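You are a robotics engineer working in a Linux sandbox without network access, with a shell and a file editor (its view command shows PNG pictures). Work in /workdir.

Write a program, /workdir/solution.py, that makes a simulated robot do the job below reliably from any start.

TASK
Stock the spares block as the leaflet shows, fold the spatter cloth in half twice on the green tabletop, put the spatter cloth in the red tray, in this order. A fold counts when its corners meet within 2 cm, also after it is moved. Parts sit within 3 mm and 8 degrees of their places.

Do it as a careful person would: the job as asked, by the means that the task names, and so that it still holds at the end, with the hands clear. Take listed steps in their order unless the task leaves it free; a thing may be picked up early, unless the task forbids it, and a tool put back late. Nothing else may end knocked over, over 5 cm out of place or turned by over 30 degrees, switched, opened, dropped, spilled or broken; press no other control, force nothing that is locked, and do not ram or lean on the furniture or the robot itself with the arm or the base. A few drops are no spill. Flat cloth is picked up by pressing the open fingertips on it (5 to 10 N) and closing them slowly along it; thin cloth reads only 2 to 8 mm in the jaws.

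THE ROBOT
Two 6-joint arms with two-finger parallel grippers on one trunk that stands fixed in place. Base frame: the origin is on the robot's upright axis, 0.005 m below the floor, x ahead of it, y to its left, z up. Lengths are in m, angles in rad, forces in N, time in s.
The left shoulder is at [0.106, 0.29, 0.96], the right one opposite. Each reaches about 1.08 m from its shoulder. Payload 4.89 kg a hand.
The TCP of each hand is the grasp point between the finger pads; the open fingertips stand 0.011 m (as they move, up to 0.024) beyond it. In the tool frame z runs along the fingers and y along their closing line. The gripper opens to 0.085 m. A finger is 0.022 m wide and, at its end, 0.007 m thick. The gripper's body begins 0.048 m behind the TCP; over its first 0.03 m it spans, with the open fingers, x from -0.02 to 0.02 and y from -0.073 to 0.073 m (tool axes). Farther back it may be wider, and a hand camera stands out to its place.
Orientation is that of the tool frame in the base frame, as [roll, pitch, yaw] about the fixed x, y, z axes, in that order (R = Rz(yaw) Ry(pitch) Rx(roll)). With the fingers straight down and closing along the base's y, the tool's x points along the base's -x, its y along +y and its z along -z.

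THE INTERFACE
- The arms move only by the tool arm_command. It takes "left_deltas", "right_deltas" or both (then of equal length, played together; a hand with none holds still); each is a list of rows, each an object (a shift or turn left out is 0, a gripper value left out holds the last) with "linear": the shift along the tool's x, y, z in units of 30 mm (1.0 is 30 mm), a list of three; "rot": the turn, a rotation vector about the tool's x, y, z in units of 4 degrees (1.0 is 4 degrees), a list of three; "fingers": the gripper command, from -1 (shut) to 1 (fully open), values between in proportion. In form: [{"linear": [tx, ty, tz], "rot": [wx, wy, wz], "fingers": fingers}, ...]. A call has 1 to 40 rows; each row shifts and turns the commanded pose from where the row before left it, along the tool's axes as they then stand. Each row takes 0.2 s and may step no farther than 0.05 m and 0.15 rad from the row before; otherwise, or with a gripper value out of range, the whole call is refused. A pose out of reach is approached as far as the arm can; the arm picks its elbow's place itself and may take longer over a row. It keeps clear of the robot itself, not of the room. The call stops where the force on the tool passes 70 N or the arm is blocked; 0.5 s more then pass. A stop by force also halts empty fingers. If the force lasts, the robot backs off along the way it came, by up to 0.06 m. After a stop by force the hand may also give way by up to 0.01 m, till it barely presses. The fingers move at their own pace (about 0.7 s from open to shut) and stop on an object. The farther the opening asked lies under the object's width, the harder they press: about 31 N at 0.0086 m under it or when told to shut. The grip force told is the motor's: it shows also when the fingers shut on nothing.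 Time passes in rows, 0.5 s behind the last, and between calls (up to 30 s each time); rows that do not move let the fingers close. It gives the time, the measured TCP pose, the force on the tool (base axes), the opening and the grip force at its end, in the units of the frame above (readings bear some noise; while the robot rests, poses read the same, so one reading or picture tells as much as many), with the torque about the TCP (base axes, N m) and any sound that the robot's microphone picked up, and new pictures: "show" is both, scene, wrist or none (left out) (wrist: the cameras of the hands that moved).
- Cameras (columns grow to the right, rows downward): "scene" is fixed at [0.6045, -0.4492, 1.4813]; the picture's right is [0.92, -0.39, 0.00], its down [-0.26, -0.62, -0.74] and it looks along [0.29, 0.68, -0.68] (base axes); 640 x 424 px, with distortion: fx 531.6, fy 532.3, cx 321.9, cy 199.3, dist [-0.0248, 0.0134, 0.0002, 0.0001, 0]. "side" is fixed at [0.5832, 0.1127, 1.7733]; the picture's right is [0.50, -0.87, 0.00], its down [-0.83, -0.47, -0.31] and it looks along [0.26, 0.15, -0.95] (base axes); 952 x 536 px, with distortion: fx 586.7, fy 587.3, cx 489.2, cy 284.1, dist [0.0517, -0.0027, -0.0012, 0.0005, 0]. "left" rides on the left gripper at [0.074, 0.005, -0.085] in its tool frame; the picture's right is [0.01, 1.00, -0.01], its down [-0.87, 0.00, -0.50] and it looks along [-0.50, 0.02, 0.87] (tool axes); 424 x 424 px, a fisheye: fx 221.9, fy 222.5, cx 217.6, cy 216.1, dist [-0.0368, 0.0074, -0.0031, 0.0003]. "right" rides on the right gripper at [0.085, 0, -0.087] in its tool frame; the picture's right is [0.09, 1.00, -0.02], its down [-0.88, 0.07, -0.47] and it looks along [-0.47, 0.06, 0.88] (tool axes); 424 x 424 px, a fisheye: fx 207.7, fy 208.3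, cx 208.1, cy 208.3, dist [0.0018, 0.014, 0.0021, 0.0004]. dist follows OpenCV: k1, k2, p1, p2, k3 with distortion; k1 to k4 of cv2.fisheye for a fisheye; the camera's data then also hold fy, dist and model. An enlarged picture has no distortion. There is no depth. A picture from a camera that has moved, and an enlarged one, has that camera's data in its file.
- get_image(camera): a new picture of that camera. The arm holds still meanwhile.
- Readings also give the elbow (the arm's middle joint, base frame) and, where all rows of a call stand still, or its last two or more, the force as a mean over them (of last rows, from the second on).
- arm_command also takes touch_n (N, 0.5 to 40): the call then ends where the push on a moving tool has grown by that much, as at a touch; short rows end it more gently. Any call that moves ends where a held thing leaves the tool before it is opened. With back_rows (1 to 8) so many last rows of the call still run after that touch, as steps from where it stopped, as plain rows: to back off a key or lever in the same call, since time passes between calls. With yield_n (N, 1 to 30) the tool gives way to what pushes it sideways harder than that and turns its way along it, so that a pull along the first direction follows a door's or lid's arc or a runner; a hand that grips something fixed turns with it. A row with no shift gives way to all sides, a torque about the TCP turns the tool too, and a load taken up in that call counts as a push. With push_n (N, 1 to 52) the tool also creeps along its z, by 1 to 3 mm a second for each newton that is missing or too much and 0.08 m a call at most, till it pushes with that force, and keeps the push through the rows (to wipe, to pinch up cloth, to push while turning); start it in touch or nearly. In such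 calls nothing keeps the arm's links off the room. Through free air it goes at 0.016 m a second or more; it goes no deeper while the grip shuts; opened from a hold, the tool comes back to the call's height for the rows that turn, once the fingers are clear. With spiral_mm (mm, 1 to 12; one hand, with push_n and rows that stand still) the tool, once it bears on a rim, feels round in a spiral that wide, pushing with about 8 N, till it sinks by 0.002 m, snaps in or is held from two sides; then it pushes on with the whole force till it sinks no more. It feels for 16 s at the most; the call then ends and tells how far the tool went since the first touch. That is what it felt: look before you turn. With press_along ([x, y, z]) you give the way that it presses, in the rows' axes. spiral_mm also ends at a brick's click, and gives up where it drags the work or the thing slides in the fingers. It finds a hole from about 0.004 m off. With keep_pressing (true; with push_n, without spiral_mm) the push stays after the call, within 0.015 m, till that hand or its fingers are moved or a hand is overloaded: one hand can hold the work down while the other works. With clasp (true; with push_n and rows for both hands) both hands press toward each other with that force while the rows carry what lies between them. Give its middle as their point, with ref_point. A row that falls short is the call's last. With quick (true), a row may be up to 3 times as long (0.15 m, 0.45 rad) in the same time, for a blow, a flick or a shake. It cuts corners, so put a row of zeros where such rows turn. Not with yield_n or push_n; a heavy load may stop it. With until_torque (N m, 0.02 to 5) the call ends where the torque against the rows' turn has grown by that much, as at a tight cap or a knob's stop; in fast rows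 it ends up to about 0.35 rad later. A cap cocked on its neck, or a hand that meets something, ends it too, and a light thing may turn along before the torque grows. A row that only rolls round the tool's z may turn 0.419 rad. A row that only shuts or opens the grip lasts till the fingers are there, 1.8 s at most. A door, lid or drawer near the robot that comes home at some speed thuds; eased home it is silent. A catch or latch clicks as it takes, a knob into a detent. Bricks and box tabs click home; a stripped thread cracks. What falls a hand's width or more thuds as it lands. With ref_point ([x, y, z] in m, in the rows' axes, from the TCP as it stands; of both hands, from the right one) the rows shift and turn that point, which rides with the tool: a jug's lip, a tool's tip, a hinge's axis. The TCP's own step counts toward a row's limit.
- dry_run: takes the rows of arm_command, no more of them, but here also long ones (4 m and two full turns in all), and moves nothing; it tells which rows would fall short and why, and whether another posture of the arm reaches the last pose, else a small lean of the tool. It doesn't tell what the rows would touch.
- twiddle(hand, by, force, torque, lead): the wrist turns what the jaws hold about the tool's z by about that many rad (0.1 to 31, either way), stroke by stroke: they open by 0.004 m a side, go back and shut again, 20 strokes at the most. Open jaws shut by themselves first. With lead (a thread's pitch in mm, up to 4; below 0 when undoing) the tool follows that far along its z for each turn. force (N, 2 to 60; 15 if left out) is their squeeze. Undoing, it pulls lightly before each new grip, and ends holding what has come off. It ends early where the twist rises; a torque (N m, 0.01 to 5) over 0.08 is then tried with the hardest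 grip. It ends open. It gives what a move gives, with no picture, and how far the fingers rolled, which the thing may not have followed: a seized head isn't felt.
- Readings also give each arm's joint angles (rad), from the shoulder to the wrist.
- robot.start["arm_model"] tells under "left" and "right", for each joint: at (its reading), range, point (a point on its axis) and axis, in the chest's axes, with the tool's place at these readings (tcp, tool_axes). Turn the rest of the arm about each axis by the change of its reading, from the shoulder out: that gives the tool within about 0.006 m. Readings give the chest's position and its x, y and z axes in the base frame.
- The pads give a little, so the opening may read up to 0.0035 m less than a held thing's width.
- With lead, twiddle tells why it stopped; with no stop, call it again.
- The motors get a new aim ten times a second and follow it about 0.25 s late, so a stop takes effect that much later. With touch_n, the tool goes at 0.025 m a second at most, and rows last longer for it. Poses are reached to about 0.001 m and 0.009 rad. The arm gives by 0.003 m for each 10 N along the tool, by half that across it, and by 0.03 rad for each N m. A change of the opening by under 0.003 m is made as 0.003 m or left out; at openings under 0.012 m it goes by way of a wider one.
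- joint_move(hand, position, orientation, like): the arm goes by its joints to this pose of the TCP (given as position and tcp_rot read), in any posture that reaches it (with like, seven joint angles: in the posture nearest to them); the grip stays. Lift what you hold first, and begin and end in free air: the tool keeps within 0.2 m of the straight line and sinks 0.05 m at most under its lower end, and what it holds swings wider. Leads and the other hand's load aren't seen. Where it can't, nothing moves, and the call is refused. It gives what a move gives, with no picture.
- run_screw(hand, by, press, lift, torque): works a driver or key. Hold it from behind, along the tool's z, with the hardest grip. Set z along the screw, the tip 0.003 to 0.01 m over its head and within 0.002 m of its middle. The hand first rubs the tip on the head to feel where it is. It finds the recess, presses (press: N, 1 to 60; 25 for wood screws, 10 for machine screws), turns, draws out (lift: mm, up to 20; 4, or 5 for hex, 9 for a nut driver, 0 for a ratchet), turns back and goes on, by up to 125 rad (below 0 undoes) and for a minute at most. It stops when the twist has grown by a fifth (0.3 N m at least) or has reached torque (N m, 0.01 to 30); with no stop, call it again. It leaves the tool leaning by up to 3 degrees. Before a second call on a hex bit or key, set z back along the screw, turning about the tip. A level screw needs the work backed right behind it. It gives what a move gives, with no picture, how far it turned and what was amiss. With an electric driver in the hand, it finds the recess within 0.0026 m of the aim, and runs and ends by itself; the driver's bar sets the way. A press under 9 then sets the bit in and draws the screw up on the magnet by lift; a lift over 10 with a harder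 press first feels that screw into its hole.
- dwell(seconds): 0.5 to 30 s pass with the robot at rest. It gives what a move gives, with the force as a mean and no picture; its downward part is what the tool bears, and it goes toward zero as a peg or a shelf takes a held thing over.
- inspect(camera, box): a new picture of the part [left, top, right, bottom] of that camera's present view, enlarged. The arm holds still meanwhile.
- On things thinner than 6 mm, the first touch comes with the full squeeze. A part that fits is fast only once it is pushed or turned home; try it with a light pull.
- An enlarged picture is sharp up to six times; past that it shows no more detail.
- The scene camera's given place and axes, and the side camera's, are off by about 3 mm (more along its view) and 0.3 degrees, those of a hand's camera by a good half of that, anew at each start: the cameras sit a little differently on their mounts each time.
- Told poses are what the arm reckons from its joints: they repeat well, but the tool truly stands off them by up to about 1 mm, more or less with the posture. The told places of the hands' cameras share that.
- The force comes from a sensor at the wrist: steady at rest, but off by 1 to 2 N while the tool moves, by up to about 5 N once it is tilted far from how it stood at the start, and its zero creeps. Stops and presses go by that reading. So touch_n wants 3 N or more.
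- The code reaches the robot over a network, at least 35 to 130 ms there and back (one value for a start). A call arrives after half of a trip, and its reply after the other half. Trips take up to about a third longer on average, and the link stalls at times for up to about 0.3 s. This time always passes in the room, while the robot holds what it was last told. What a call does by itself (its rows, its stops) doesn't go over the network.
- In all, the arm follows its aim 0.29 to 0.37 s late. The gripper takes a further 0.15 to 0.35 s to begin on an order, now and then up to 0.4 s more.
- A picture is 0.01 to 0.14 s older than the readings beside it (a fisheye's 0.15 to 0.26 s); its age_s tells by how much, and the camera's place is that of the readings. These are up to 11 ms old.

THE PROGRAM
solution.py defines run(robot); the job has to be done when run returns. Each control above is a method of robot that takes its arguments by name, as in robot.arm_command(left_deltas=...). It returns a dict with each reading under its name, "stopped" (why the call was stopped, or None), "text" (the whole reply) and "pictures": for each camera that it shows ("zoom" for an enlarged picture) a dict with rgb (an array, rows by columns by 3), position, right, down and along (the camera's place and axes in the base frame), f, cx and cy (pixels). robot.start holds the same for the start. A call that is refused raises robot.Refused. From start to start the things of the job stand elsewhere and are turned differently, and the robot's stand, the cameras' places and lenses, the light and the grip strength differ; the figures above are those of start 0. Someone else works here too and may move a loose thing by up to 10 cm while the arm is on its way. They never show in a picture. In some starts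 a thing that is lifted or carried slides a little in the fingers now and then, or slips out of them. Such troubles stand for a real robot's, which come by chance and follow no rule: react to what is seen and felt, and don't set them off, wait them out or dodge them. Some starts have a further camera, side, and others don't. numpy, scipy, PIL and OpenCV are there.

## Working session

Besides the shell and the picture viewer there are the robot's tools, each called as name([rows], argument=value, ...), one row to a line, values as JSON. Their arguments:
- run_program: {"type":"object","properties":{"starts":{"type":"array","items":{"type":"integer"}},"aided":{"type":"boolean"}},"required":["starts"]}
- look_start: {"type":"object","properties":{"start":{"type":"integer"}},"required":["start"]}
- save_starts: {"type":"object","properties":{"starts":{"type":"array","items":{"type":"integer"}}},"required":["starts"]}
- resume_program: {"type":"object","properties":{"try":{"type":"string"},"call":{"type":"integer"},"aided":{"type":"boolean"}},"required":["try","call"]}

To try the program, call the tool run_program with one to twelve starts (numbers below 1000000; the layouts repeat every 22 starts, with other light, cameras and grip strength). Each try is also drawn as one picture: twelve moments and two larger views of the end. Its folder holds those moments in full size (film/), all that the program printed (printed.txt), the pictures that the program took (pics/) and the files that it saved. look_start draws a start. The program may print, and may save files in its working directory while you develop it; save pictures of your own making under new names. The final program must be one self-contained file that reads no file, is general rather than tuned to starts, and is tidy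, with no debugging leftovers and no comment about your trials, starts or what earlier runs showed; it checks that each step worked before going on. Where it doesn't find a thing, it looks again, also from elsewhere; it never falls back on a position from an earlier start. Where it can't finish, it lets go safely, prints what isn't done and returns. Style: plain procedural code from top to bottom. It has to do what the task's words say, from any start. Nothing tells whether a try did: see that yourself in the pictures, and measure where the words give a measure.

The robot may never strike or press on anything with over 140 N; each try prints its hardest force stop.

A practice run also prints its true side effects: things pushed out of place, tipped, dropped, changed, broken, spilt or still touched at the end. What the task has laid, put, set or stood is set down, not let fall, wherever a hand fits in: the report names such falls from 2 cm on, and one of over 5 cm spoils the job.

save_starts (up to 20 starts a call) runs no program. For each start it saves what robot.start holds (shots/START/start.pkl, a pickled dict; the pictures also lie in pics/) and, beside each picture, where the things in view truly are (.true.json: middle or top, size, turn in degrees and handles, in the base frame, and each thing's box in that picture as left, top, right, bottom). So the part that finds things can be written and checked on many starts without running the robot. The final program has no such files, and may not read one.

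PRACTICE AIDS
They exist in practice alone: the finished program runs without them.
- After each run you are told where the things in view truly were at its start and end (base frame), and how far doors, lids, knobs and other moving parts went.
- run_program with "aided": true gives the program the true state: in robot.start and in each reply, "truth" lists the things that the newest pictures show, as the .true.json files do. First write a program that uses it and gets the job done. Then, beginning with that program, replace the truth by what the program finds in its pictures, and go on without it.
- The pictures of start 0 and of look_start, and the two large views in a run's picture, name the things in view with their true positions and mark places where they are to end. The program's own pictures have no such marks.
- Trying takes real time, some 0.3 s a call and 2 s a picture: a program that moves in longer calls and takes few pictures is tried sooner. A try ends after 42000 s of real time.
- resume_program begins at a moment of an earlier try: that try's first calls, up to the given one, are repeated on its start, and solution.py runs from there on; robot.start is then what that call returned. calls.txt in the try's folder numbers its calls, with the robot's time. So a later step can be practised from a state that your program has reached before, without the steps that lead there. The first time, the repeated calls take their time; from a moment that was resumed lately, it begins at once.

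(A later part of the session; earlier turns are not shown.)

```bash
cd /workdir && sed -n 420,1000p solution.py
```

```text
    return (3 * math.exp(-gap / 0.002) + 0.5 * math.exp(-gap / 0.008) + 1.5 * (1 + R[2, 2])
            + 0.06 * abs(posture(hand, p, R)[1]) + room_cost(hand, pose, opening))


def lengthwise(part, closing):
    return abs(part["axis"] @ closing) > 0.7


def end_on(part, R):
    return standing(part) or R[:, 2] @ part["axis"] < -0.8


def opening_for(part, closing):
    kind = part["kind"]
    return kind["outline"][-1, 0] * S["scale"] + 0.012 if lengthwise(part, closing) else kind["opening"]


def grip_pose(part, closing, tilt):
    """The pose that has a part between the ends of the pads, leaning about the closing line."""
    R = tool_frame(turn(closing, tilt) @ -UP, closing)
    kind, axis = part["kind"], part["axis"]
    length, level = kind["outline"][-1, 0], part["foot"][2] - kind["rest"] * S["scale"]
    end = fingertip(length if lengthwise(part, closing) else 0)
    corners = np.array([R @ [x, 0, end] for x in (-0.011, 0.011)])
    p = along_part(part, length / 2 if lengthwise(part, closing) else kind["waist"]) - (end - 0.007) * R[:, 2]
    if end_on(part, R):
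        p += axis * ((along_part(part, kind["lowest"]) - p) @ axis - (corners @ axis).min())
    else:
        p += 0.007 * R[2, 0] * R[:, 0]
    return (p if standing(part) else at_height(p, level + 0.002 - corners[:, 2].min())), R


def in_hand(part, pose):
    """A part's foot and axis in the tool frame."""
    return (part["foot"] - pose[0]) @ pose[1], part["axis"] @ pose[1]


def standing_pose(held, foot, closing):
    """The pose that stands a held part upright with its foot at a point."""
    R = tool_frame(UP, closing) @ tool_frame(held[1], np.array([0.0, 1.0, 0.0])).T
    return foot - R @ held[0], R


def laying_pose(part, pose, laid):
    """The pose that lays a part, gripped where it lay, in another place."""
    swing = tool_frame(UP, laid["axis"]) @ tool_frame(UP, part["axis"]).T
    return laid["foot"] + swing @ (pose[0] - part["foot"]), swing @ pose[1]


def level_directions(count, first=0.0):
    return [heading(first + angle) for angle in np.arange(count) * 2 * math.pi / count]


def cheapest(options):
    return min((option for option in options if option[0] < math.inf), key=lambda option: option[0], default=None)


def grips(hand, part, tilts):
    """The possible grips (cost, closing line, tilt) of a part, best first."""
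    balls = obstacles(part["foot"], part)
    lines = level_directions(24) if standing(part) else level_directions(4, bearing(part["axis"]))
    options = [(pose_cost(hand, grip_pose(part, closing, tilt), opening_for(part, closing), balls)
                + 1.5 * lengthwise(part, closing), closing, tilt)
               for closing in lines for tilt in sorted({*tilts, *(-t for t in tilts)})]
    return sorted((option for option in options if option[0] < math.inf), key=lambda option: option[0])


def best_seating(hand, kind, held, seat):
    """The cost and the closing line of the best way to stand a held part on its seat, or None."""
    balls = obstacles(seat)
    balls = balls[(np.linalg.norm(balls[:, :2] - seat[:2], axis=1) > 0.005) & (balls[:, 2] > seat[2] + 0.001)]
    return cheapest((pose_cost(hand, standing_pose(held, seat, closing), kind["opening"] - 0.005, balls), closing)
                    for closing in level_directions(24))


def seating_grip(hand, part, seat):
    """The best grip (cost, closing line, tilt) from which a part can be stood on its seat, or None."""
    options, seatings = [], {}
    for cost, closing, tilt in grips(hand, part, (0, 0.2, 0.4, 0.6, 0.75) if standing(part) else (1.2, 1.33, 1.45)):
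        pose = grip_pose(part, closing, tilt)
        held = in_hand(part, pose)
        if standing(part) or (end_on(part, pose[1]) and pose[1][:, 2] @ S["inward"] > 0.6):
            if tilt not in seatings:
                seatings[tilt] = best_seating(hand, part["kind"], held, seat)
            if seatings[tilt]:
                options.append((cost + seatings[tilt][0] + (4 if standing(part) else 12) * (1 + held[1][2]), closing, tilt))
    return cheapest(options)


def lying_part(kind, waist, axis, level, shift=0.0):
    centre = at_height(waist, level + kind["rest"] * S["scale"])
    return {"kind": kind, "foot": centre + axis * (shift - kind["waist"]) * S["scale"], "axis": axis}


def free_places(part, seat, depths=(0.06, 0.03)):
    """Free spots by the table's front edge as (cost, point), best first."""
    places, level = [], seat @ S["leftward"]
    for side in np.arange(max(level - 0.3, S["ends"][0] + 0.05), min(level + 0.3, S["ends"][1] - 0.05), 0.025):
        for depth in depths:
            point = on_table(depth, side)
            balls = obstacles(point, part)
            room = min(0.05, (np.linalg.norm(balls[:, :2] - point[:2], axis=1) - balls[:, 3]).min(initial=1),
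                       -depth_in(S["cloth"], point))
            if room > 0.022:
                places.append((2.6 - 40 * room - 10 * depth + abs(side - level), point))
    return sorted(places, key=lambda place: place[0])


def staging(hand, part, seat):
    """How to lay a part by the table's edge, top outward, so that it can be gripped end on; failing that, nearer.

    Gives (cost, closing line, tilt, the part as laid) or None.
    """
    firsts = grips(hand, part, (0, 0.25, 0.5, 0.7))[:6]
    everything, options, nearer = S["loose"], [], []
    S["loose"] = [other for other in everything if other is not part]
    for place_cost, point in free_places(part, seat):
        if options and place_cost > cheapest(options)[0] - 1.9:
            break
        balls = obstacles(point)
        for axis in [turn(UP, swing) @ -S["inward"] for swing in (0, 0.3, -0.3)] + [part["axis"]]:
            laid = lying_part(part["kind"], point, axis, S["top"])
            way = cheapest((place_cost + cost + pose_cost(hand, laying_pose(part, grip_pose(part, closing, tilt), laid),
                                                          opening_for(part, closing), balls), closing, tilt, laid)
                           for cost, closing, tilt in firsts)
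            if way and axis is part["axis"]:
                nearer.append((way[0] + 10 * np.linalg.norm((point - S["arm"][hand]["shoulder"])[:2]), *way[1:]))
            elif way and (second := seating_grip(hand, laid, seat)):
                askew = [grip_pose(lying_part(part["kind"], point, swing @ axis, S["top"]), swing @ second[1], second[2])
                         for swing in (turn(UP, 0.05), turn(UP, -0.05))]
                narrow = any(pose_cost(hand, pose, part["kind"]["opening"], balls) == math.inf for pose in askew)
                options.append((way[0] + second[0] + narrow, *way[1:]))
    S["loose"] = everything
    return cheapest(options) or cheapest(nearer)


def next_part(hand, kind):
    """Of the loose parts that are easy to grip, the one nearest to the pegs, where room will get scarce."""
    def urgency(part):
        cost = min([grip[0] for grip in grips(hand, part, (0, 0.3, 0.6))], default=1e6)
        return max(cost, 2.5) + np.linalg.norm(seats(NOZZLE) - part["foot"], axis=1).min()
    return min((part for part in S["loose"] if part["kind"] is kind), key=urgency, default=None)


def drawn_in(hand, p, R):
    """A pose, brought toward the shoulder by what it lacks in reach."""
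    lack = max(0.008 - posture(hand, p, R)[0], 0)
    return p - 1.2 * lack * unit(at_height(p - S["arm"][hand]["shoulder"], 0)), R


def route_to(hand, pose, height=0.095):
    """Waypoints up, across and down to a pose, with all of the hand at least so high on the way across."""
    start = S["aim"][hand]
    if np.linalg.norm((pose[0] - start[0])[:2]) < 0.008 and angle_between(start[1], pose[1]) < 0.3:
        return [(at_height(pose[0], max(pose[0][2], start[0][2] - 0.01)), pose[1]), pose]
    body = np.vstack([hand_points(0.03), [0, 0, fingertip(0) + 0.02]])
    level = S["top"] + height - min((body @ R[2]).min() for _, R in [start] + between(hand, start, pose, 12))
    return [drawn_in(hand, at_height(p, max(p[2], level)), R) for p, R in (start, pose)] + [pose]


def raised(pose, height):
    return pose[0] + height * UP, pose[1]


# ---------------------------------------------------------------- reading pictures

# The tones of a green tabletop, until they are measured for a camera.
USUAL_GREEN = np.array([-0.15, -0.15, 4.7])


def grid(centre, reach, pitch):
    """The points of a level square, rows along x and columns along y."""
    steps = np.arange(-round(reach / pitch), round(reach / pitch) + 1) * pitch
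    return np.asarray(centre) + np.dstack([*np.meshgrid(steps, steps, indexing="ij"), np.zeros((len(steps),) * 2)])


def sample(picture, image, points):
    """The values of an image that belongs to a picture, at a two-dimensional array of points."""
    pixels = np.clip(project(picture, points), -5, 5000).astype(np.float32)
    return cv2.remap(image, pixels[..., 0], pixels[..., 1], cv2.INTER_LINEAR)


def cover(mask, picture, points, value):
    """Paint what a convex thing covers in a picture."""
    points = points[(points - picture["position"]) @ picture["along"] > 0.01]
    if len(points) > 2:
        cv2.fillConvexPoly(mask, cv2.convexHull(np.int32(np.clip(project(picture, points), -3e4, 3e4))), value)


def unhidden(picture):
    """One where a picture is not covered by fingers, else zero."""
    mask = np.ones(picture["rgb"].shape[:2], np.float32)
    for (p, R), width in picture["hands"].values():
        for low, high in list(zip(*hand_boxes(width)))[:7]:
            corners = np.array(np.meshgrid(*zip(low - 0.002, high + 0.002))).reshape(3, -1).T
            for side in (1, -1):
                cover(mask, picture, p + corners * [1, side, 1] @ R.T, 0)
    return mask


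def tones(rgb, blur=0.8):
    """Red against green, blue against green and lightness, as logarithms."""
    r, g, b = np.moveaxis(np.log(cv2.GaussianBlur(np.float32(rgb), (0, 0), blur) + 6), -1, 0)
    return np.dstack([r - g, b - g, (r + g + b) / 3])


def top_view(picture, points, blur=0.8):
    """Red, blue and lightness against the green tabletop at the points of a grid, and where they are seen."""
    against = tones(sample(picture, picture["rgb"], points), blur) - S["green"].get(picture["camera"], USUAL_GREEN)
    seen = ndimage.binary_erosion(sample(picture, unhidden(picture), points) > 0.99, iterations=2, border_value=1)
    return (*np.moveaxis(against, -1, 0), seen)


def ramp(value, low, high):
    return np.float32(np.clip((value - low) / (high - low), 0, 1))


def patches(mask, opening=1):
    """The connected parts of a mask without its thin bits, largest first."""
    labels, count = ndimage.label(ndimage.binary_opening(mask, iterations=opening))
    sizes = np.bincount(labels.ravel(), minlength=count + 1)[1:]
    return [labels == index + 1 for index in np.argsort(-sizes)[:6]]


def rectangle(points):
    """The corners of the least rectangle round level points."""
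    corners = cv2.boxPoints(cv2.minAreaRect(np.float32(points[:, :2] * 1000))) / 1000
    return np.column_stack([corners, np.full(4, points[0, 2])])


def depth_in(outline, point):
    """How far a point lies inside a level polygon; negative outside."""
    return cv2.pointPolygonTest(np.float32(outline[:, :2]), (float(point[0]), float(point[1])), True)


def edge_map(picture, blur):
    """The structure tensor of the colour gradient, scaled so that any clear edge has a strength near one."""
    image = cv2.GaussianBlur(tones(picture["rgb"], 0.3) * np.float32([1, 1, 0.35]), (0, 0), blur)
    gx, gy = (cv2.Sobel(image, cv2.CV_32F, *order) / 8 for order in ((1, 0), (0, 1)))
    tensor = np.dstack([(gx * gx).sum(2), (gx * gy).sum(2), (gy * gy).sum(2)])
    strength = np.sqrt(tensor[..., 0] + tensor[..., 2])
    ceiling = cv2.dilate(strength, np.ones((2 * math.ceil(1.5 * blur) + 1,) * 2)) + 3 * np.median(strength) + 0.01 / blur
    return tensor * (unhidden(picture) / ceiling ** 2)[..., None]


def edge_support(picture, edges, points, tangents):
    """For contour points (candidates by points), how well the picture has an edge along each."""
    xx, xy, yy = np.moveaxis(sample(picture, edges, points), -1, 0)
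    tx, ty = np.moveaxis(project(picture, points + 0.0005 * tangents) - project(picture, points), -1, 0)
    length = tx * tx + ty * ty + 1e-9
    crosswise = np.abs(xx * ty * ty - 2 * xy * tx * ty + yy * tx * tx) / length
    return np.sqrt(crosswise) - 0.5 * np.sqrt(np.abs(xx + yy - crosswise))


def fit_contour(picture, contour, pivot, spread, share):
    """Shift (x, y), turn and scale a contour about a pivot onto a picture's edges: that change and its support.

    The support drops where less than the given share of the contour is in view.
    """
    points, tangents, weights = contour
    shown = weights * sample(picture, unhidden(picture), points[None])[0]
    weights = shown / max(shown.sum(), share * weights.sum())
    pixel = 0.001 / np.linalg.norm(np.diff(project(picture, [pivot, pivot + 0.001 * picture["right"]]), axis=0))
    draws = np.random.default_rng(0).standard_normal((14, 260, 4))
    best, shape, maps = np.zeros(4), np.diag(np.square(spread)), {}
    for draw in draws:
        changes = best + np.vstack([draw, np.zeros(4)]) @ np.linalg.cholesky(shape + 1e-14 * np.eye(4)).T
        blur = float(np.clip(round(math.sqrt(shape[0, 0] + shape[1, 1]) / pixel / 2.5), 1, 5))
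        if blur not in maps:
            maps[blur] = edge_map(picture, blur)
        turns = Rotation.from_rotvec(np.outer(changes[:, 2], UP)).as_matrix().transpose(0, 2, 1)
        moved = pivot + (points - pivot) @ turns * (1 + changes[:, 3, None, None])
        moved[..., :2] += changes[:, None, :2]
        support = edge_support(picture, maps[blur], moved, tangents @ turns) @ weights
        elite = changes[np.argsort(-support)[:12]]
        best, shape = elite[0], 0.7 * np.cov(elite.T) + 0.1 * shape
    return best, support.max()


def circle(centre, axis, radius, count=20):
    """Points of a circle, their tangents and their outward directions."""
    a = unit(cross(axis, UP if abs(axis[2]) < 0.9 else heading(0)))
    angles = np.arange(count) * 2 * math.pi / count
    outward = np.outer(np.cos(angles), a) + np.outer(np.sin(angles), cross(axis, a))
    return centre + radius * S["scale"] * outward, np.cross(axis, outward), outward


def line(a, b, count):
    return np.linspace(a, b, 2 * count + 1)[1::2], np.tile(unit(b - a), (count, 1))


def joined(pieces):
    """One contour (points, tangents, weights) from pieces (points, tangents, weight)."""
    return (np.vstack([piece[0] for piece in pieces]), np.vstack([piece[1] for piece in pieces]),
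            np.concatenate([np.full(len(piece[0]), float(piece[2])) for piece in pieces]))


def hexagon_pieces(part, toward):
    """The edges that show of a contact tip's hexagon."""
    (low, radius), (high, _) = TIP["outline"][2:4]
    low, high = along_part(part, low), along_part(part, high)
    corners = circle(np.zeros(3), part["axis"], radius, 6)[0]
    shown = (corners + np.roll(corners, 1, 0)) @ toward > 0
    pieces = [(*line(low + corner, high + corner, 7), 1) for corner in corners[shown | np.roll(shown, -1)]]
    for end, facing in ((low, -toward @ part["axis"]), (high, toward @ part["axis"])):
        pieces += [(*line(end + corners[k - 1], end + corners[k], 3), 1) for k in range(6) if shown[k] or facing > 0.3]
    return pieces


def part_contour(part, eye):
    """The edges of a part that show from a viewpoint: its flanks, shoulders and ends."""
    outline, axis = part["kind"]["outline"], part["axis"]
    toward = unit(eye - along_part(part, outline[-1, 0] / 2))
    side, facing = unit(cross(axis, toward)) * S["scale"], toward @ axis
    closed = np.vstack([(0, 0), outline, (outline[-1, 0], 0)])
    steps, pieces = list(zip(closed, closed[1:])), []
    if part["kind"] is TIP:
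        steps, pieces = steps[:0 if standing(part) else 2] + steps[5:], hexagon_pieces(part, toward)
    for (h0, r0), (h1, r1) in steps:
        a, b = along_part(part, h0), along_part(part, h1)
        if h1 - h0 > 0.001:
            count = round((h1 - h0) * math.sqrt(1 - facing ** 2) / 0.002)
            pieces += [(*line(a + sign * r0 * side, b + sign * r1 * side, count), 1) for sign in (1, -1)]
        else:
            points, tangents, outward = circle(a, axis, max(r0, r1))
            shown = (outward @ toward > 0.1 * math.sqrt(1 - facing ** 2)) | (np.sign(r0 - r1) * facing > 0.4)
            pieces.append((points[shown], tangents[shown], 150 * max(r0, r1)))
    if part["kind"] is NOZZLE and facing > 0.5:
        pieces.append((*circle(along_part(part, outline[-1, 0]), axis, NOZZLE_MOUTH)[:2], 2))
    return joined(pieces)


def block_contour():
    """The edges of the block: its top face, the empty holes and the bare pegs, or the nozzles on them."""
    corners = block_outline()
    pieces = [(*line(a, b, round(np.linalg.norm(b - a) / 0.006)), 1) for a, b in zip(corners, np.roll(corners, 1, 0))]
    for index, (hole, peg) in enumerate(zip(seats(TIP), seats(NOZZLE, PEG_TOP))):
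        if (TIP["name"], index) not in S["seated"]:
            pieces.append((*circle(hole, UP, HOLE_RADIUS, 14)[:2], 2.5))
        if (NOZZLE["name"], index) not in S["seated"]:
            pieces.append((*circle(peg, UP, PEG_RADIUS, 10)[:2], 1))
    return joined(pieces)


def block_outline(height=BLOCK_HEIGHT):
    return on_block(np.array([-1, 1, 1, -1]) * BLOCK_LENGTH / 2, np.array([-1, -1, 1, 1]) * BLOCK_WIDTH / 2, height)


# ---------------------------------------------------------------- finding the block and the parts

def refit_block(picture, spread, pivot=None):
    """The block's place and scale that suit a picture best, near the present ones, and their support."""
    middle = on_block(0.0, 0.0, 0.0)
    pivot = middle if pivot is None else at_height(pivot, middle[2])
    change, support = fit_contour(picture, block_contour(), pivot, spread, 0.25)
    middle = pivot + turn(UP, change[2]) @ (middle - pivot)
    return (*(middle[:2] + change[:2]), S["block"][2] + change[2]), S["scale"] * (1 + change[3]), support


def best_matches(image, shapes, band):
    """For each pixel, how well the best of the shapes covers bright pixels with dark ones round it, and which."""
    scores = []
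    for shape in shapes:
        rim = ndimage.binary_dilation(shape, iterations=band) & ~ndimage.binary_dilation(shape)
        scores.append(cv2.filter2D(image, -1, np.float32(shape / shape.sum() - rim / rim.sum())))
    return np.max(scores, 0), np.argmax(scores, 0)


def find_block(picture, centre):
    """Search a wide picture for the grey block; gives up to three places (x, y, yaw), each good for either way round."""
    points = grid(at_height(centre, S["top"] + BLOCK_HEIGHT), 0.45, 0.003)
    red, blue, light, seen = top_view(picture, points)
    grey = ramp(np.minimum(red, blue + 0.04), 0.03, 0.1) * ramp(red - blue, 0.3, 0.2) * ramp(light, 0.3, 0.1)
    grey *= seen & (points @ S["inward"] > S["front"] + 0.004)
    offsets, angles = grid(np.zeros(3), 0.11, 0.003), np.arange(36) * math.pi / 36
    score, which = best_matches(grey, [(abs(offsets @ heading(angle)) < BLOCK_LENGTH * S["scale"] / 2)
                                       & (abs(offsets @ heading(angle + math.pi / 2)) < BLOCK_WIDTH * S["scale"] / 2)
                                       for angle in angles], 5)
    return [(*points[at][:2], angles[which[at]]) for at in peaks(score, 20, 0.3)[:3]]


def peaks(score, apart, least):
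    found = np.argwhere((score == ndimage.maximum_filter(score, 2 * apart + 1)) & (score > least))
    return sorted(map(tuple, found), key=lambda at: -score[at])


def refit_part(picture, part, spread=0.002):
    """A part as it suits a picture best near its present place, with its support."""
    pivot = along_part(part, part["kind"]["waist"])
    twist = 0.3 * (part["kind"] is TIP) if standing(part) else 0.1
    change, support = fit_contour(picture, part_contour(part, picture["position"]), pivot, (spread, spread, twist, 0), 0.85)
    swing = turn(UP, change[2])
    return dict(part, foot=pivot + [*change[:2], 0] + swing @ (part["foot"] - pivot), axis=swing @ part["axis"],
                support=support)


def standing_candidates(picture, centre, reach, level):
    """Upright nozzles, by the coppery or glaring ring round their dark mouths."""
    height = NOZZLE["outline"][-1, 0] * S["scale"]
    points = grid(at_height(centre, level + height), reach, 0.0008)
    red, blue, light, seen = top_view(picture, points, 0.6)

    def round_about(image, radius):
        return np.array([np.roll(image, np.rint(-radius * S["scale"] / 0.0008 * way[:2]).astype(int), (0, 1))
                         for way in level_directions(12)])

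    step = np.sort(round_about(light, NOZZLE_MOUTH + 0.0008) - round_about(light, NOZZLE_MOUTH - 0.0016), 0)[1]
    metal = np.maximum(red - blue - 0.15, light - 0.3)
    score = step * seen * (np.sort(round_about(metal, NOZZLE_MOUTH + 0.0008), 0)[4] > 0)
    return [{"kind": NOZZLE, "foot": points[at] - height * UP, "axis": UP} for at in peaks(score, 8, 0.1)[:10]]


def lying_candidates(picture, centre, reach, level, kind):
    """Lying parts of a kind, by their outlines in the colours of copper and brass."""
    points = grid(at_height(centre, level + kind["rest"] * S["scale"]), reach, 0.001)
    red, blue, light, seen = top_view(picture, points)
    rgb = sample(picture, picture["rgb"], points)
    rgb = rgb[tuple(ndimage.distance_transform_edt(~seen, return_distances=False, return_indices=True))]
    unlike = np.linalg.norm((tones(rgb) - tones(cv2.medianBlur(rgb, 61))) * [1, 1, 0.5], axis=2)
    glare = np.maximum(ramp(light, 0.4, 0.6), ramp(np.float32(rgb[..., 0]), 200, 235))
    metal = ramp(unlike, 0.12, 0.3) * np.maximum(ramp(red - blue, 0.2, 0.4), glare) * seen
    offsets, ways = grid(np.zeros(3), 0.038, 0.001) / S["scale"], level_directions(32)
    shapes = [abs(offsets @ cross(UP, way)) < np.interp(offsets @ way + kind["waist"], *kind["outline"].T, 0, 0)
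              for way in ways]
    score, which = best_matches(np.float32(metal), shapes, 5)
    return [lying_part(kind, points[at], sign * ways[which[at]], level, shift * (kind["outline"][-1, 0] - 2 * kind["waist"]))
            for at in peaks(score, 8, 0.45 if kind is TIP else 0.55)[:8] for sign, shift in ((1, 0), (-1, -1))]


def part_shade(picture, part):
    """The pixels that a part covers."""
    mask = np.zeros(picture["rgb"].shape[:2], np.uint8)
    cover(mask, picture, np.vstack([circle(along_part(part, h), part["axis"], r)[0] for h, r in part["kind"]["outline"]]), 1)
    return mask > 0


def find_parts(picture, centre, reach, level):
    """The loose parts that stand or lie at a level round a point, each with the support that its edges have."""
    taken = np.zeros(picture["rgb"].shape[:2], np.uint8)
    for a, b in zip(S["tray"], np.roll(S["tray"], 1, 0)):
        cover(taken, picture, np.array([at_height(end + 0.004 * way, S["top"] + height) for end in (a, b)
                                        for way in level_directions(6) for height in (0, TRAY_RIM)]), 1)
    for part in S["seated"].values():
        taken |= part_shade(picture, part)
    candidates = (standing_candidates(picture, centre, reach, level)
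                  + [part for kind in KINDS for part in lying_candidates(picture, centre, reach, level, kind)])

    def is_free(part):
        shade = part_shade(picture, part)
        return shade.any() and taken[shade].mean() < 0.45

    parts = []
    for part in sorted((refit_part(picture, part) for part in candidates if is_free(part)), key=lambda p: -p["support"]):
        if part["support"] > LEAST_SUPPORT and is_free(part):
            taken |= part_shade(picture, part)
            parts.append(part)
    return parts


def update_block(picture, spread, least=LEAST_SUPPORT, pivot=None):
    """Take the block's place from a picture if it shows the block near the present one."""
    block, scale, support = refit_block(picture, spread, pivot)
    if support > least:
        S["block"], S["scale"] = block, scale
        S["seated"] = {(name, index): seated_part(part["kind"], index) for (name, index), part in S["seated"].items()}
    return support > least


def search_block(picture, places, resize):
    """Take the best of some rough places of the block if the picture bears it out.

    The holes and pegs tell which way round an empty block stands; a stocked one is taken not to have turned about.
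    """
    before, spread, fits = S["block"], (0.004, 0.004, 0.04, resize), []
    for x, y, yaw in places:
        for way in (yaw, yaw + math.pi):
            if not S["seated"] or math.cos(way - before[2]) > 0:
                S["block"] = (x, y, way)
                fits.append(refit_block(picture, spread))
    S["block"] = max(fits, key=lambda fit: fit[2], default=(before,))[0]
    if fits and update_block(picture, spread, 0.33):
        return True
    S["block"] = before
    return False


def check_seat(picture, kind, index):
    """Note whether a picture shows a part upright and home on its seat."""
    part = seated_part(kind, index)
    seen = refit_part(picture, part, 0.0012)
    S["seated"].pop((kind["name"], index), None)
    if seen["support"] > 0.33 and np.linalg.norm(seen["foot"] - part["foot"]) < 0.004:
        S["seated"][kind["name"], index] = part
    return (kind["name"], index) in S["seated"]


# ---------------------------------------------------------------- finding the tray, the table and the cloth

def find_tray(picture, centre, reach):
    """The area that shows of the red tray and its corners, or no area and None."""
    mask = True
    for height in (TRAY_RIM, 0):
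        points = grid(at_height(centre, S["top"] + height), reach, 0.003)
        red, blue, light, seen = top_view(picture, points)
        mask = mask & seen & (red > 0.72) & (red + blue > 0.4) & (light > -1.6)
    for patch in patches(mask, 2):
        corners = rectangle(points[patch])
        sides, area = np.linalg.norm(corners[1:3] - corners[:2], axis=1), patch.sum() * 0.003 ** 2
        if sides.max() < 0.3 and area > 0.008:
            return area, corners
    return 0.0, None


def measure_green(picture, centre):
    """Note the tones of the tabletop round a point as this camera gives them, unless they are known."""
    if picture["camera"] not in S["green"]:
        *tone, seen = top_view(picture, grid(at_height(centre, S["top"]), 0.26, 0.004))
        tone = np.dstack(tone)[seen]
        tone = tone[tone[:, 2] > np.percentile(tone[:, 2], 60) - 0.6]
        cast = tone[:, :2].max(1)
        S["green"][picture["camera"]] = USUAL_GREEN + np.median(tone[cast <= np.percentile(cast, 30)], 0)


def find_table(picture):
    """Note the green tabletop's front edge and how far it goes to either side."""
    points = grid(at_height(S["tray"].mean(0), S["top"]), 0.8, 0.004)
    red, blue, light, seen = top_view(picture, points, 1.0)
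    for green in patches(seen & (abs(red) < 0.085) & (abs(blue) < 0.13) & (light > -0.55), 2)[:1]:
        rim = points[green & ~ndimage.binary_erosion(green) & ndimage.binary_erosion(seen, iterations=3)]
        depths = rim @ np.array([heading(bearing(S["tray"].mean(0)) + a) for a in np.arange(-1, 1, 0.005)]).T
        on_edge = depths < depths.min(0, initial=9) + 0.008
        edge = rim[on_edge[:, on_edge.sum(0).argmax()]]
        if len(edge) > 50:
            along = cv2.fitLine(np.float32(edge[:, :2] * 1000), cv2.DIST_HUBER, 0, 0.01, 0.001)[:2, 0]
            inward = cross(at_height(along, 0), UP)
            S["inward"] = inward * np.sign(inward @ edge[0])
            S["leftward"] = cross(UP, S["inward"])
            S["front"] = np.median(edge @ S["inward"])
            right, left = np.percentile(rim @ S["leftward"], (1, 97))
            S["ends"] = (min(right, S.get("ends", [right])[0]), left)
            return True
    return False


def edge_error(picture, outline):
    """How far behind its known place a picture shows the table's front edge beside the cloth."""
    side = outline.mean(0) @ S["leftward"]
    points, tangents = line(on_table(0, side - 0.24), on_table(0, side + 0.24), 120)
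    bare = [depth_in(outline, point) < -0.02 for point in points]
    shifts = np.arange(-0.012, 0.012, 0.0003)
    points = points + shifts[:, None, None] * S["inward"]
    support = edge_support(picture, edge_map(picture, 1.0), points, tangents) @ bare / max(sum(bare), 40)
    return shifts[support.argmax()] if depth_behind_edge(picture["position"]) > 0 and support.max() > 0.3 else 0.0


def cloth_points(picture, centre, reach, pitch=0.002):
    """The points of the table's level round a place that the cloth covers in a picture, or None."""
    points = grid(at_height(centre, S["top"] + 0.003), reach, pitch)
    measure_green(picture, centre)
    red, blue, light, seen = top_view(picture, points)
    mask = seen & (red - blue > 0.42) & (red > 0.17) & (red + blue < 0.5) & (light > -1.3)
    mask &= (points @ S["leftward"] < S["ends"][1] - 0.03) & (depth_behind_edge(points) > -0.08)
    margin = round(0.009 / pitch)
    for patch in patches(mask, margin)[:1]:
        if patch.sum() * pitch ** 2 > 0.002:
            return points[ndimage.binary_dilation(patch, iterations=margin, mask=mask)]
    return None


def cloth_shape(points, ahead):
    """The rectangle round the cloth, taken along its side nearest to a direction, and the cloth's corners in it."""
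    box = rectangle(points)
    sides = box - np.roll(box, 1, 0)
    ahead = max(map(unit, sides), key=lambda side: side @ ahead)
    left = cross(UP, ahead)
    length, width, outline = abs(sides @ ahead).max(), abs(sides @ left).max(), hull(points)
    return {"centre": at_height(box.mean(0), S["top"]), "ahead": ahead, "length": length, "width": width,
            "fill": cv2.contourArea(np.float32(outline[:, :2])) / (length * width), "outline": outline, "points": points}


def cloth_corner(points, u, v):
```

```bash
cd /workdir && sed -n 1000,1400p solution.py
```

```text
def cloth_corner(points, u, v):
    """Where the two sides of the cloth meet that face in two directions."""
    close = points[np.linalg.norm(points - points[np.argmax(points @ (u + v))], axis=1) < 0.012]
    return at_height(u * (close @ u).max() + v * (close @ v).max(), S["top"])


def edge_between(left, right):
    """The middle of the cloth's edge between two corners, the direction from it away from the robot, and its length."""
    return (left + right) / 2, cross(unit(left - right), UP), np.linalg.norm(left - right)


def near_edge(shape):
    return edge_between(*(cloth_corner(shape["points"], sign * cross(UP, shape["ahead"]), -shape["ahead"]) for sign in (1, -1)))


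def clutter(picture, centre):
    """The points round a place on the table that things other than the cloth cover."""
    points = grid(at_height(centre, S["top"]), 0.36, 0.004)
    red, blue, _, seen = top_view(picture, points)
    other = seen & ((blue > 0.15) | (red > 0.7)) & (depth_behind_edge(points) > 0.01)
    return np.vstack([points[ndimage.binary_opening(other, iterations=2)], obstacles(on_block(0.0, 0.0, 0.0))[:, :3]])


def hull(points):
    return points[cv2.convexHull(np.float32(points[:, :2]), returnPoints=False)[:, 0]]


# ---------------------------------------------------------------- looking the work over

def require(condition, trouble):
    if not condition:
        raise RuntimeError(trouble)


def nearest_hand(point):
    return min(HANDS, key=lambda hand: np.linalg.norm(point - S["arm"][hand]["shoulder"]))


def view_pose(hand, point, distance, roll=0.0):
    """Fingers toward a point from a distance, leaning no more than the reach asks."""
    outward = point - S["arm"][hand]["shoulder"]
    for tilt in np.arange(0, 1.0, 0.05):
        z = lean(outward, tilt)
        pose = point - distance * z, rolled(hand, point - distance * z, z, roll)
        if reaches(hand, *pose):
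            break
    return pose


def rest_pose(hand, azimuth=0.0):
    p = at_height(S["arm"][hand]["shoulder"] + 0.4 * heading(azimuth), S["top"] + 0.38)
    return p, tool_frame(-UP, heading(azimuth + math.pi / 2))


def go_high(poses):
    """Bring hands up and then across to poses high above the table; a hand without a pose goes to rest."""
    routes = {}
    for hand in HANDS:
        (p, R), goal = S["aim"][hand], poses.get(hand, rest_pose(hand))
        if not arrived(hand, goal, 0.03):
            z = max(p[2], goal[0][2])
            while z > p[2] and not reaches(hand, at_height(p, z), R):
                z -= 0.02
            routes[hand] = [(at_height(p, max(z, p[2])), R), goal]
    if routes:
        move_together(routes)


def locate_tray(pictures):
    sightings = [find_tray(picture, np.array([0.7, 0.0]), 1.0) for picture in pictures]
    S["tray"] = max(sightings, key=lambda sighting: sighting[0])[1]
    return S["tray"] is not None


def find_workplace():
    """Find the red tray, looking round if need be, and from there the table."""
    found = locate_tray(S["cameras"].values())
    for azimuth in (0.0, 0.7, -0.7, None):
        for nearer in (0.18, 0.3) if found else ():
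            middle = S["tray"].mean(0)
            hand = nearest_hand(middle)
            spot = middle - nearer * unit(at_height(middle - S["arm"][hand]["shoulder"], 0))
            go_high({hand: view_pose(hand, spot, 0.36)})
            picture = look(hand)
            S["green"] = {}
            measure_green(picture, middle)
            if find_table(picture) and depth_behind_edge(middle) > 0.05:
                return hand
        require(azimuth is not None, "the red tray on the green tabletop was not found")
        go_high({hand: rest_pose(hand, azimuth) for hand in HANDS})
        S["green"] = {}
        found = locate_tray([look(camera) for camera in S["cameras"]])


def overlook(hand, attempt=0):
    """From high above, note where the table's edge, the tray, the cloth and the block are; whether all were seen."""
    side, roll = ((-0.04, 0.0), (-0.14, 0.6), (0.04, -0.6))[attempt % 3]
    spot = on_table(0.14, S["tray"].mean(0) @ S["leftward"] + side)
    go_high({hand: view_pose(hand, spot, 0.34, roll)})
    picture = look(hand)
    measure_green(picture, spot)
    find_table(picture)
    area, corners = find_tray(picture, S["tray"].mean(0), 0.35)
    if area > 0.02:
        S["tray"] = corners
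    cloth = cloth_points(picture, spot, 0.7, 0.003)
    if cloth is not None:
        S["cloth"] = hull(cloth)
    for place in find_block(picture, spot):
        close = zoom(hand, at_height(place, S["top"] + BLOCK_HEIGHT), 0.12)
        if search_block(close, [place], 0.0 if S["mount"] else 0.06):
            for kind in KINDS:
                for index in range(4):
                    check_seat(close, kind, index)
            return S["cloth"] is not None
    return False


def find_work(hand):
    require(any(overlook(hand, attempt) for attempt in range(3)), "the spares block or the cloth was not found")


def missing(kind):
    return [index for index in range(4) if (kind["name"], index) not in S["seated"]]


def gather_parts(hand):
    """From the high view, search round the block till all loose parts are seen clearly or nothing is left to search."""
    block, outline, found = on_block(0.0, 0.0, 0.0), block_outline(), []
    for depth, side in ((0.14, 0.0), (0.14, -0.19), (0.36, -0.19), (0.36, 0.02), (0.14, -0.42), (0.14, 0.16)):
        centre = on_table(depth, min(block @ S["leftward"], S["ends"][1] - 0.12) + side)
        picture = zoom(hand, centre, 0.17)
        found += [part for part in find_parts(picture, centre, 0.2, S["top"]) if depth_in(outline, part["foot"]) < 0]
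        if depth_in(outline, centre) > -0.1:
            found += [part for part in find_parts(picture, block, 0.11, S["top"] + BLOCK_HEIGHT * S["scale"])
                      if depth_in(outline, along_part(part, 0.022)) > 0]
        S["loose"] = []
        for part in sorted(found, key=lambda part: -part["support"]):
            waist = along_part(part, 0.022)
            if (depth_behind_edge(waist) > -0.005 and waist @ S["leftward"] < S["ends"][1] + 0.12
                    and sum(other["kind"] is part["kind"] for other in S["loose"]) < len(missing(part["kind"]))
                    and all(np.linalg.norm(cross(along_part(other, 0.022) - waist, unit(picture["position"] - waist)))
                            > 0.009 for other in S["loose"])):
                S["loose"].append(part)
        if sum(part["support"] > 0.45 for part in S["loose"]) + len(S["seated"]) == 8:
            break


def looks_bare(hand, point):
    red, blue, _, seen = top_view(zoom(hand, point, 0.045), grid(point, 0.014, 0.001))
    return np.mean(seen & (red - blue > 0.25)) < 0.03


def touch_table(hand):
    """The table's height as the fingertips feel it at a free place."""
    block = on_block(0.0, 0.0, 0.0)
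    for _, point in free_places(None, block) + free_places(None, block, (0.1, 0.14, 0.18, 0.22)):
        p, R = tip_pose(point, view_pose(hand, point, fingertip(0))[1], 0)
        if (pose_cost(hand, (p, R), 0, obstacles(point)) < 1.5 and looks_bare(hand, point)
                and go(hand, route_to(hand, raised((p, R), 0.05)), opening=0)):
            touched = move(hand, [raised((p, R), -0.014)], step=0.002, touch_n=4)["stopped"]
            error = (S["pose"][hand][0] - p)[2]
            move(hand, [raised((p, R), 0.09)])
            if touched and error < 0.006:
                return S["top"] + error
    raise RuntimeError("the tabletop could not be felt")


def solve_sightings(sightings, top, doubt):
    """The block's middle, its scale and the errors of the camera's mount that best suit sightings of the block."""
    rows = [np.diag([0, 0, 1 / doubt, 0] + [1 / 0.002] * 3 + [1 / 0.003] * 3)]
    values = [rows[0][2] * top]
    for picture, middle, scale in sightings:
        ray, axes = middle - picture["position"], camera_axes(picture)
        rows.append(np.column_stack([np.eye(3), -ray / scale, -axes, -np.cross(axes.T, ray).T]) / 0.0003)
        values.append(picture["position"] / 0.0003)
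    rows, values = np.vstack(rows), np.concatenate(values)
    solution = np.linalg.lstsq(rows, values, rcond=None)[0]
    return solution, np.abs(rows @ solution - values).max()


def sight_block(hand):
    """Sightings (picture, middle, scale) of the block from all round that agree with each other, or None."""
    sightings = []
    for distance, roll in ((0.24, -1.4), (0.13, -1.4), (0.13, 0.0), (0.13, 1.4)):
        middle = on_block(0.0, 0.0, 0.03)
        move(hand, [view_pose(hand, middle, distance, roll)])
        picture = zoom(hand, middle, 0.1)
        if not (update_block(picture, (0.006, 0.006, 0.02, 0.04), 0.5)
                or search_block(picture, find_block(picture, middle), 0.06)):
            return None
        sightings.append((picture, on_block(0.0, 0.0, 0.0), S["scale"]))
        solution, misfit = solve_sightings(sightings, S["top"], 0.03)
        if misfit > 6:
            return None
        S.update(block=(*solution[:2], S["block"][2]), top=solution[2], scale=solution[3])
    return sightings


def calibrate(hand):
    """Measure the table's height, the block's scale and how the hand's camera sits on its mount."""
    for _ in range(3):
        sightings = sight_block(hand)
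        find_work(hand)
        if sightings:
            break
    require(sightings, "the spares block could not be measured")
    S["mount"][hand] = np.split(solve_sightings(sightings, S["top"], 0.03)[0][4:], 2)
    gather_parts(hand)
    top = touch_table(hand)
    solution = solve_sightings(sightings, top, 0.0005)[0]
    S["mount"][hand] = np.split(solution[4:], 2)
    for part in S["loose"]:
        part["foot"] = part["foot"] + (top - S["top"]) * UP
    S.update(top=top, scale=solution[3])


def survey(hand, attempt):
    """Look the work over anew; gives the hand that is nearest to the block."""
    if not overlook(hand, attempt):
        find_work(hand)
    if hand != nearest_hand(on_block(0.0, 0.0, 0.0)):
        hand = nearest_hand(on_block(0.0, 0.0, 0.0))
        find_work(hand)
    if hand in S["mount"]:
        gather_parts(hand)
    else:
        calibrate(hand)
    return hand


# ---------------------------------------------------------------- stocking the block

def holding(hand):
    return S["width"][hand] > 0.005


def look_at_part(hand, part):
    """Measure a part from close by; whether it is still about where it was."""
    middle = along_part(part, 0.024)
    picture = zoom(hand, middle, 0.045)
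    seen = [refit_part(picture, part)]
    if seen[0]["support"] < 0.48:
        level = part["foot"][2] - (0 if standing(part) else part["kind"]["rest"] * S["scale"])
        seen += [other for other in find_parts(picture, middle, 0.06, level)
                 if other["kind"] is part["kind"] and np.linalg.norm(along_part(other, 0.024) - middle) < 0.018]
    best = max(seen, key=lambda other: other["support"])
    if best["support"] > LEAST_SUPPORT:
        part.update(best)
    return best["support"] > LEAST_SUPPORT


def take(hand, part, closing, tilt):
    """Grip a part; gives how it sits in the hand, or None."""
    pose, opening = grip_pose(part, closing, tilt), opening_for(part, closing)
    if not go(hand, route_to(hand, raised(pose, 0.036 if abs(tilt) < 1 else 0.02)), opening=opening):
        return None
    level = 0.0
    if abs(tilt) < 1:
        move(hand, [pose], step=0.005, touch_n=4)
    elif move(hand, [raised(pose, -0.005)], step=0.002, touch_n=4)["stopped"]:
        level = (S["pose"][hand][0] - pose[0])[2] + 0.002
        move(hand, [raised(pose, level - 0.001)])
    if not arrived(hand, pose, 0.007):
        return None
    if set_fingers(hand, 0) < 0.009 * S["scale"]:
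        set_fingers(hand, opening)
        return None
    S["taken"] = (S["aim"][hand], opening)
    return in_hand(part, raised(S["pose"][hand], -level))


def set_down(hand, pose, opening):
    """Lower what the hand holds to a pose, let go and lift the hand; whether it got there with the part."""
    if not (go(hand, route_to(hand, raised(pose, 0.028))) and holding(hand)):
        return False
    move(hand, [raised(pose, -0.0005)], step=0.003, touch_n=3)
    set_fingers(hand, opening)
    S["taken"] = None
    return go(hand, [raised(pose, 0.06)])


def put_back(hand):
    """Return a held part to where it was taken, and leave the fingers open."""
    if S["taken"] and holding(hand):
        set_down(hand, *S["taken"])
    require(not (S["taken"] and holding(hand)), "a part could not be put back")
    S["taken"] = None


def hover_over_seat(hand, kind, held, index):
    """Carry a part over its seat and measure the block from there; gives the pose that stands it there, or None."""
    for _ in range(3):
        seat = seats(kind)[index]
        seating = best_seating(hand, kind, held, seat)
        if not seating:
            return None
        above = raised(standing_pose(held, seat, seating[1]), 0.044 if kind is NOZZLE else 0.032)
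        if not (go(hand, route_to(hand, above)) and holding(hand)):
            return None
        if update_block(zoom(hand, seat + 0.01 * UP, 0.075), (0.002, 0.002, 0.02, 0), 0.34, seat):
            return standing_pose(held, seats(kind)[index], seating[1])
        find_work(hand)
    return None


def insert(hand, kind, pose):
    """Lower a held part onto its peg or into its hole, feeling for it if it meets the rim; whether it went on."""
    start, end, enough = (0.034, 0.0005, 0.014) if kind is NOZZLE else (0.009, -0.008, -0.005)
    if not go(hand, [raised(pose, start)]):
        return False
    for step, force in ((0.004 if kind is NOZZLE else 0.002, 3), (0.0012, 8)):
        move(hand, [raised(pose, end)], step=step, touch_n=force)
        if S["pose"][hand][0][2] < pose[0][2] + enough:
            return True
    for radius in (4, 9):
        before = S["pose"][hand][0][2]
        send({hand: [S["aim"][hand]] * 2}, push_n=8, spiral_mm=radius, press_along=(-UP @ pose[1]).tolist())
        if S["pose"][hand][0][2] < before - 0.005:
            return True
    return False


def seat_part(hand, part, index):
    """Take one part to its seat, by way of the table's edge if it has to be gripped anew; whether it sits."""
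    kind, seat = part["kind"], seats(part["kind"])[index]
    for _, closing, tilt in grips(hand, part, (0, 0.25, 0.5, 0.7))[:1]:
        plan = seating_grip(hand, part, seat) if standing(part) else staging(hand, part, seat)
        closing, tilt = plan[1:3] if plan else (closing, tilt)
        go(hand, route_to(hand, raised(grip_pose(part, closing, tilt), 0.06)), opening=opening_for(part, closing))
    for regrips in range(4):
        if not look_at_part(hand, part):
            return False
        grip = seating_grip(hand, part, seat)
        if grip and (regrips or standing(part) or grip[0] < 3):
            break
        plan = staging(hand, part, seat)
        if grip and not plan:
            break
        if not (plan and regrips < 3 and take(hand, part, *plan[1:3])
                and set_down(hand, laying_pose(part, S["aim"][hand], plan[3]), opening_for(part, plan[1]))):
            return False
        part.update(plan[3])
    held = take(hand, part, *grip[1:])
    S["loose"] = [other for other in S["loose"] if other is not part]
    pose = held and hover_over_seat(hand, kind, held, index)
    if not (pose and insert(hand, kind, pose)):
        return False
    set_fingers(hand, S["width"][hand] + 0.009)
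    S["taken"] = None
    move(hand, [(at_height(S["aim"][hand][0], pose[0][2] + 0.06), pose[1])], step=0.02)
    picture = zoom(hand, seat + 0.02 * UP, 0.08)
    update_block(picture, (0.0012, 0.0012, 0.015, 0), 0.3, seat)
    return check_seat(picture, kind, index)


def stock_block(hand):
    """The nozzles onto the pegs, then the contact tips into the holes, the farthest seat first."""
    hand, setbacks, fruitless = survey(hand, 0), 0, 0
    while kind := next((kind for kind in KINDS if missing(kind)), None):
        index = max(missing(kind), key=lambda i: np.linalg.norm(seats(kind)[i] - S["arm"][hand]["shoulder"]))
        part = next_part(hand, kind)
        worked = part is not None and seat_part(hand, part, index)
        setbacks, fruitless = setbacks + (not worked), 0 if worked else fruitless + 1
        if not worked or len(S["seated"]) == 8:
            put_back(hand)
            require(setbacks < 16 and fruitless < 6, f"a {kind['name']} could not be {'seated' if part else 'found'}")
            hand = survey(hand, max(fruitless - 1, 0))


# ---------------------------------------------------------------- looking at the cloth

# An edge of the cloth is (middle, direction away from the robot, length).
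OUTWARD = {"left": 1, "right": -1}


def see_cloth(hand):
    """Look at the cloth from above; notes what is round it and gives its shape."""
    for height in (0.16 + np.ptp(S["cloth"] @ S["inward"]) / 2, 0.34, 0.38, 0.34):
        centre = at_height(rectangle(S["cloth"]).mean(0), S["top"])
        spot = on_table(np.clip(depth_behind_edge(centre) + 0.05, 0.14, 0.42), centre @ S["leftward"])
        go_high({hand: view_pose(hand, spot, height)})
        picture = look(hand)
        points = cloth_points(picture, centre, 0.5)
        if points is not None:
            shape = cloth_shape(points - edge_error(picture, hull(points)) * S["inward"], S["inward"])
            S["cloth"], S["clutter"] = shape["outline"], clutter(picture, centre)
            if np.linalg.norm(shape["centre"] - centre) < 0.05:
                return shape
    raise RuntimeError("the cloth was not found")


def expect_cloth(edge, length):
    middle, inward, width = edge
    S["cloth"] = np.array([middle + u * length * inward + v * width / 2 * cross(UP, inward)
                           for u, v in ((0, -1), (1, -1), (1, 1), (0, 1))])


def within(points, outline, margin):
    return points is not None and all(depth_in(outline, point) > -margin for point in hull(points))
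```

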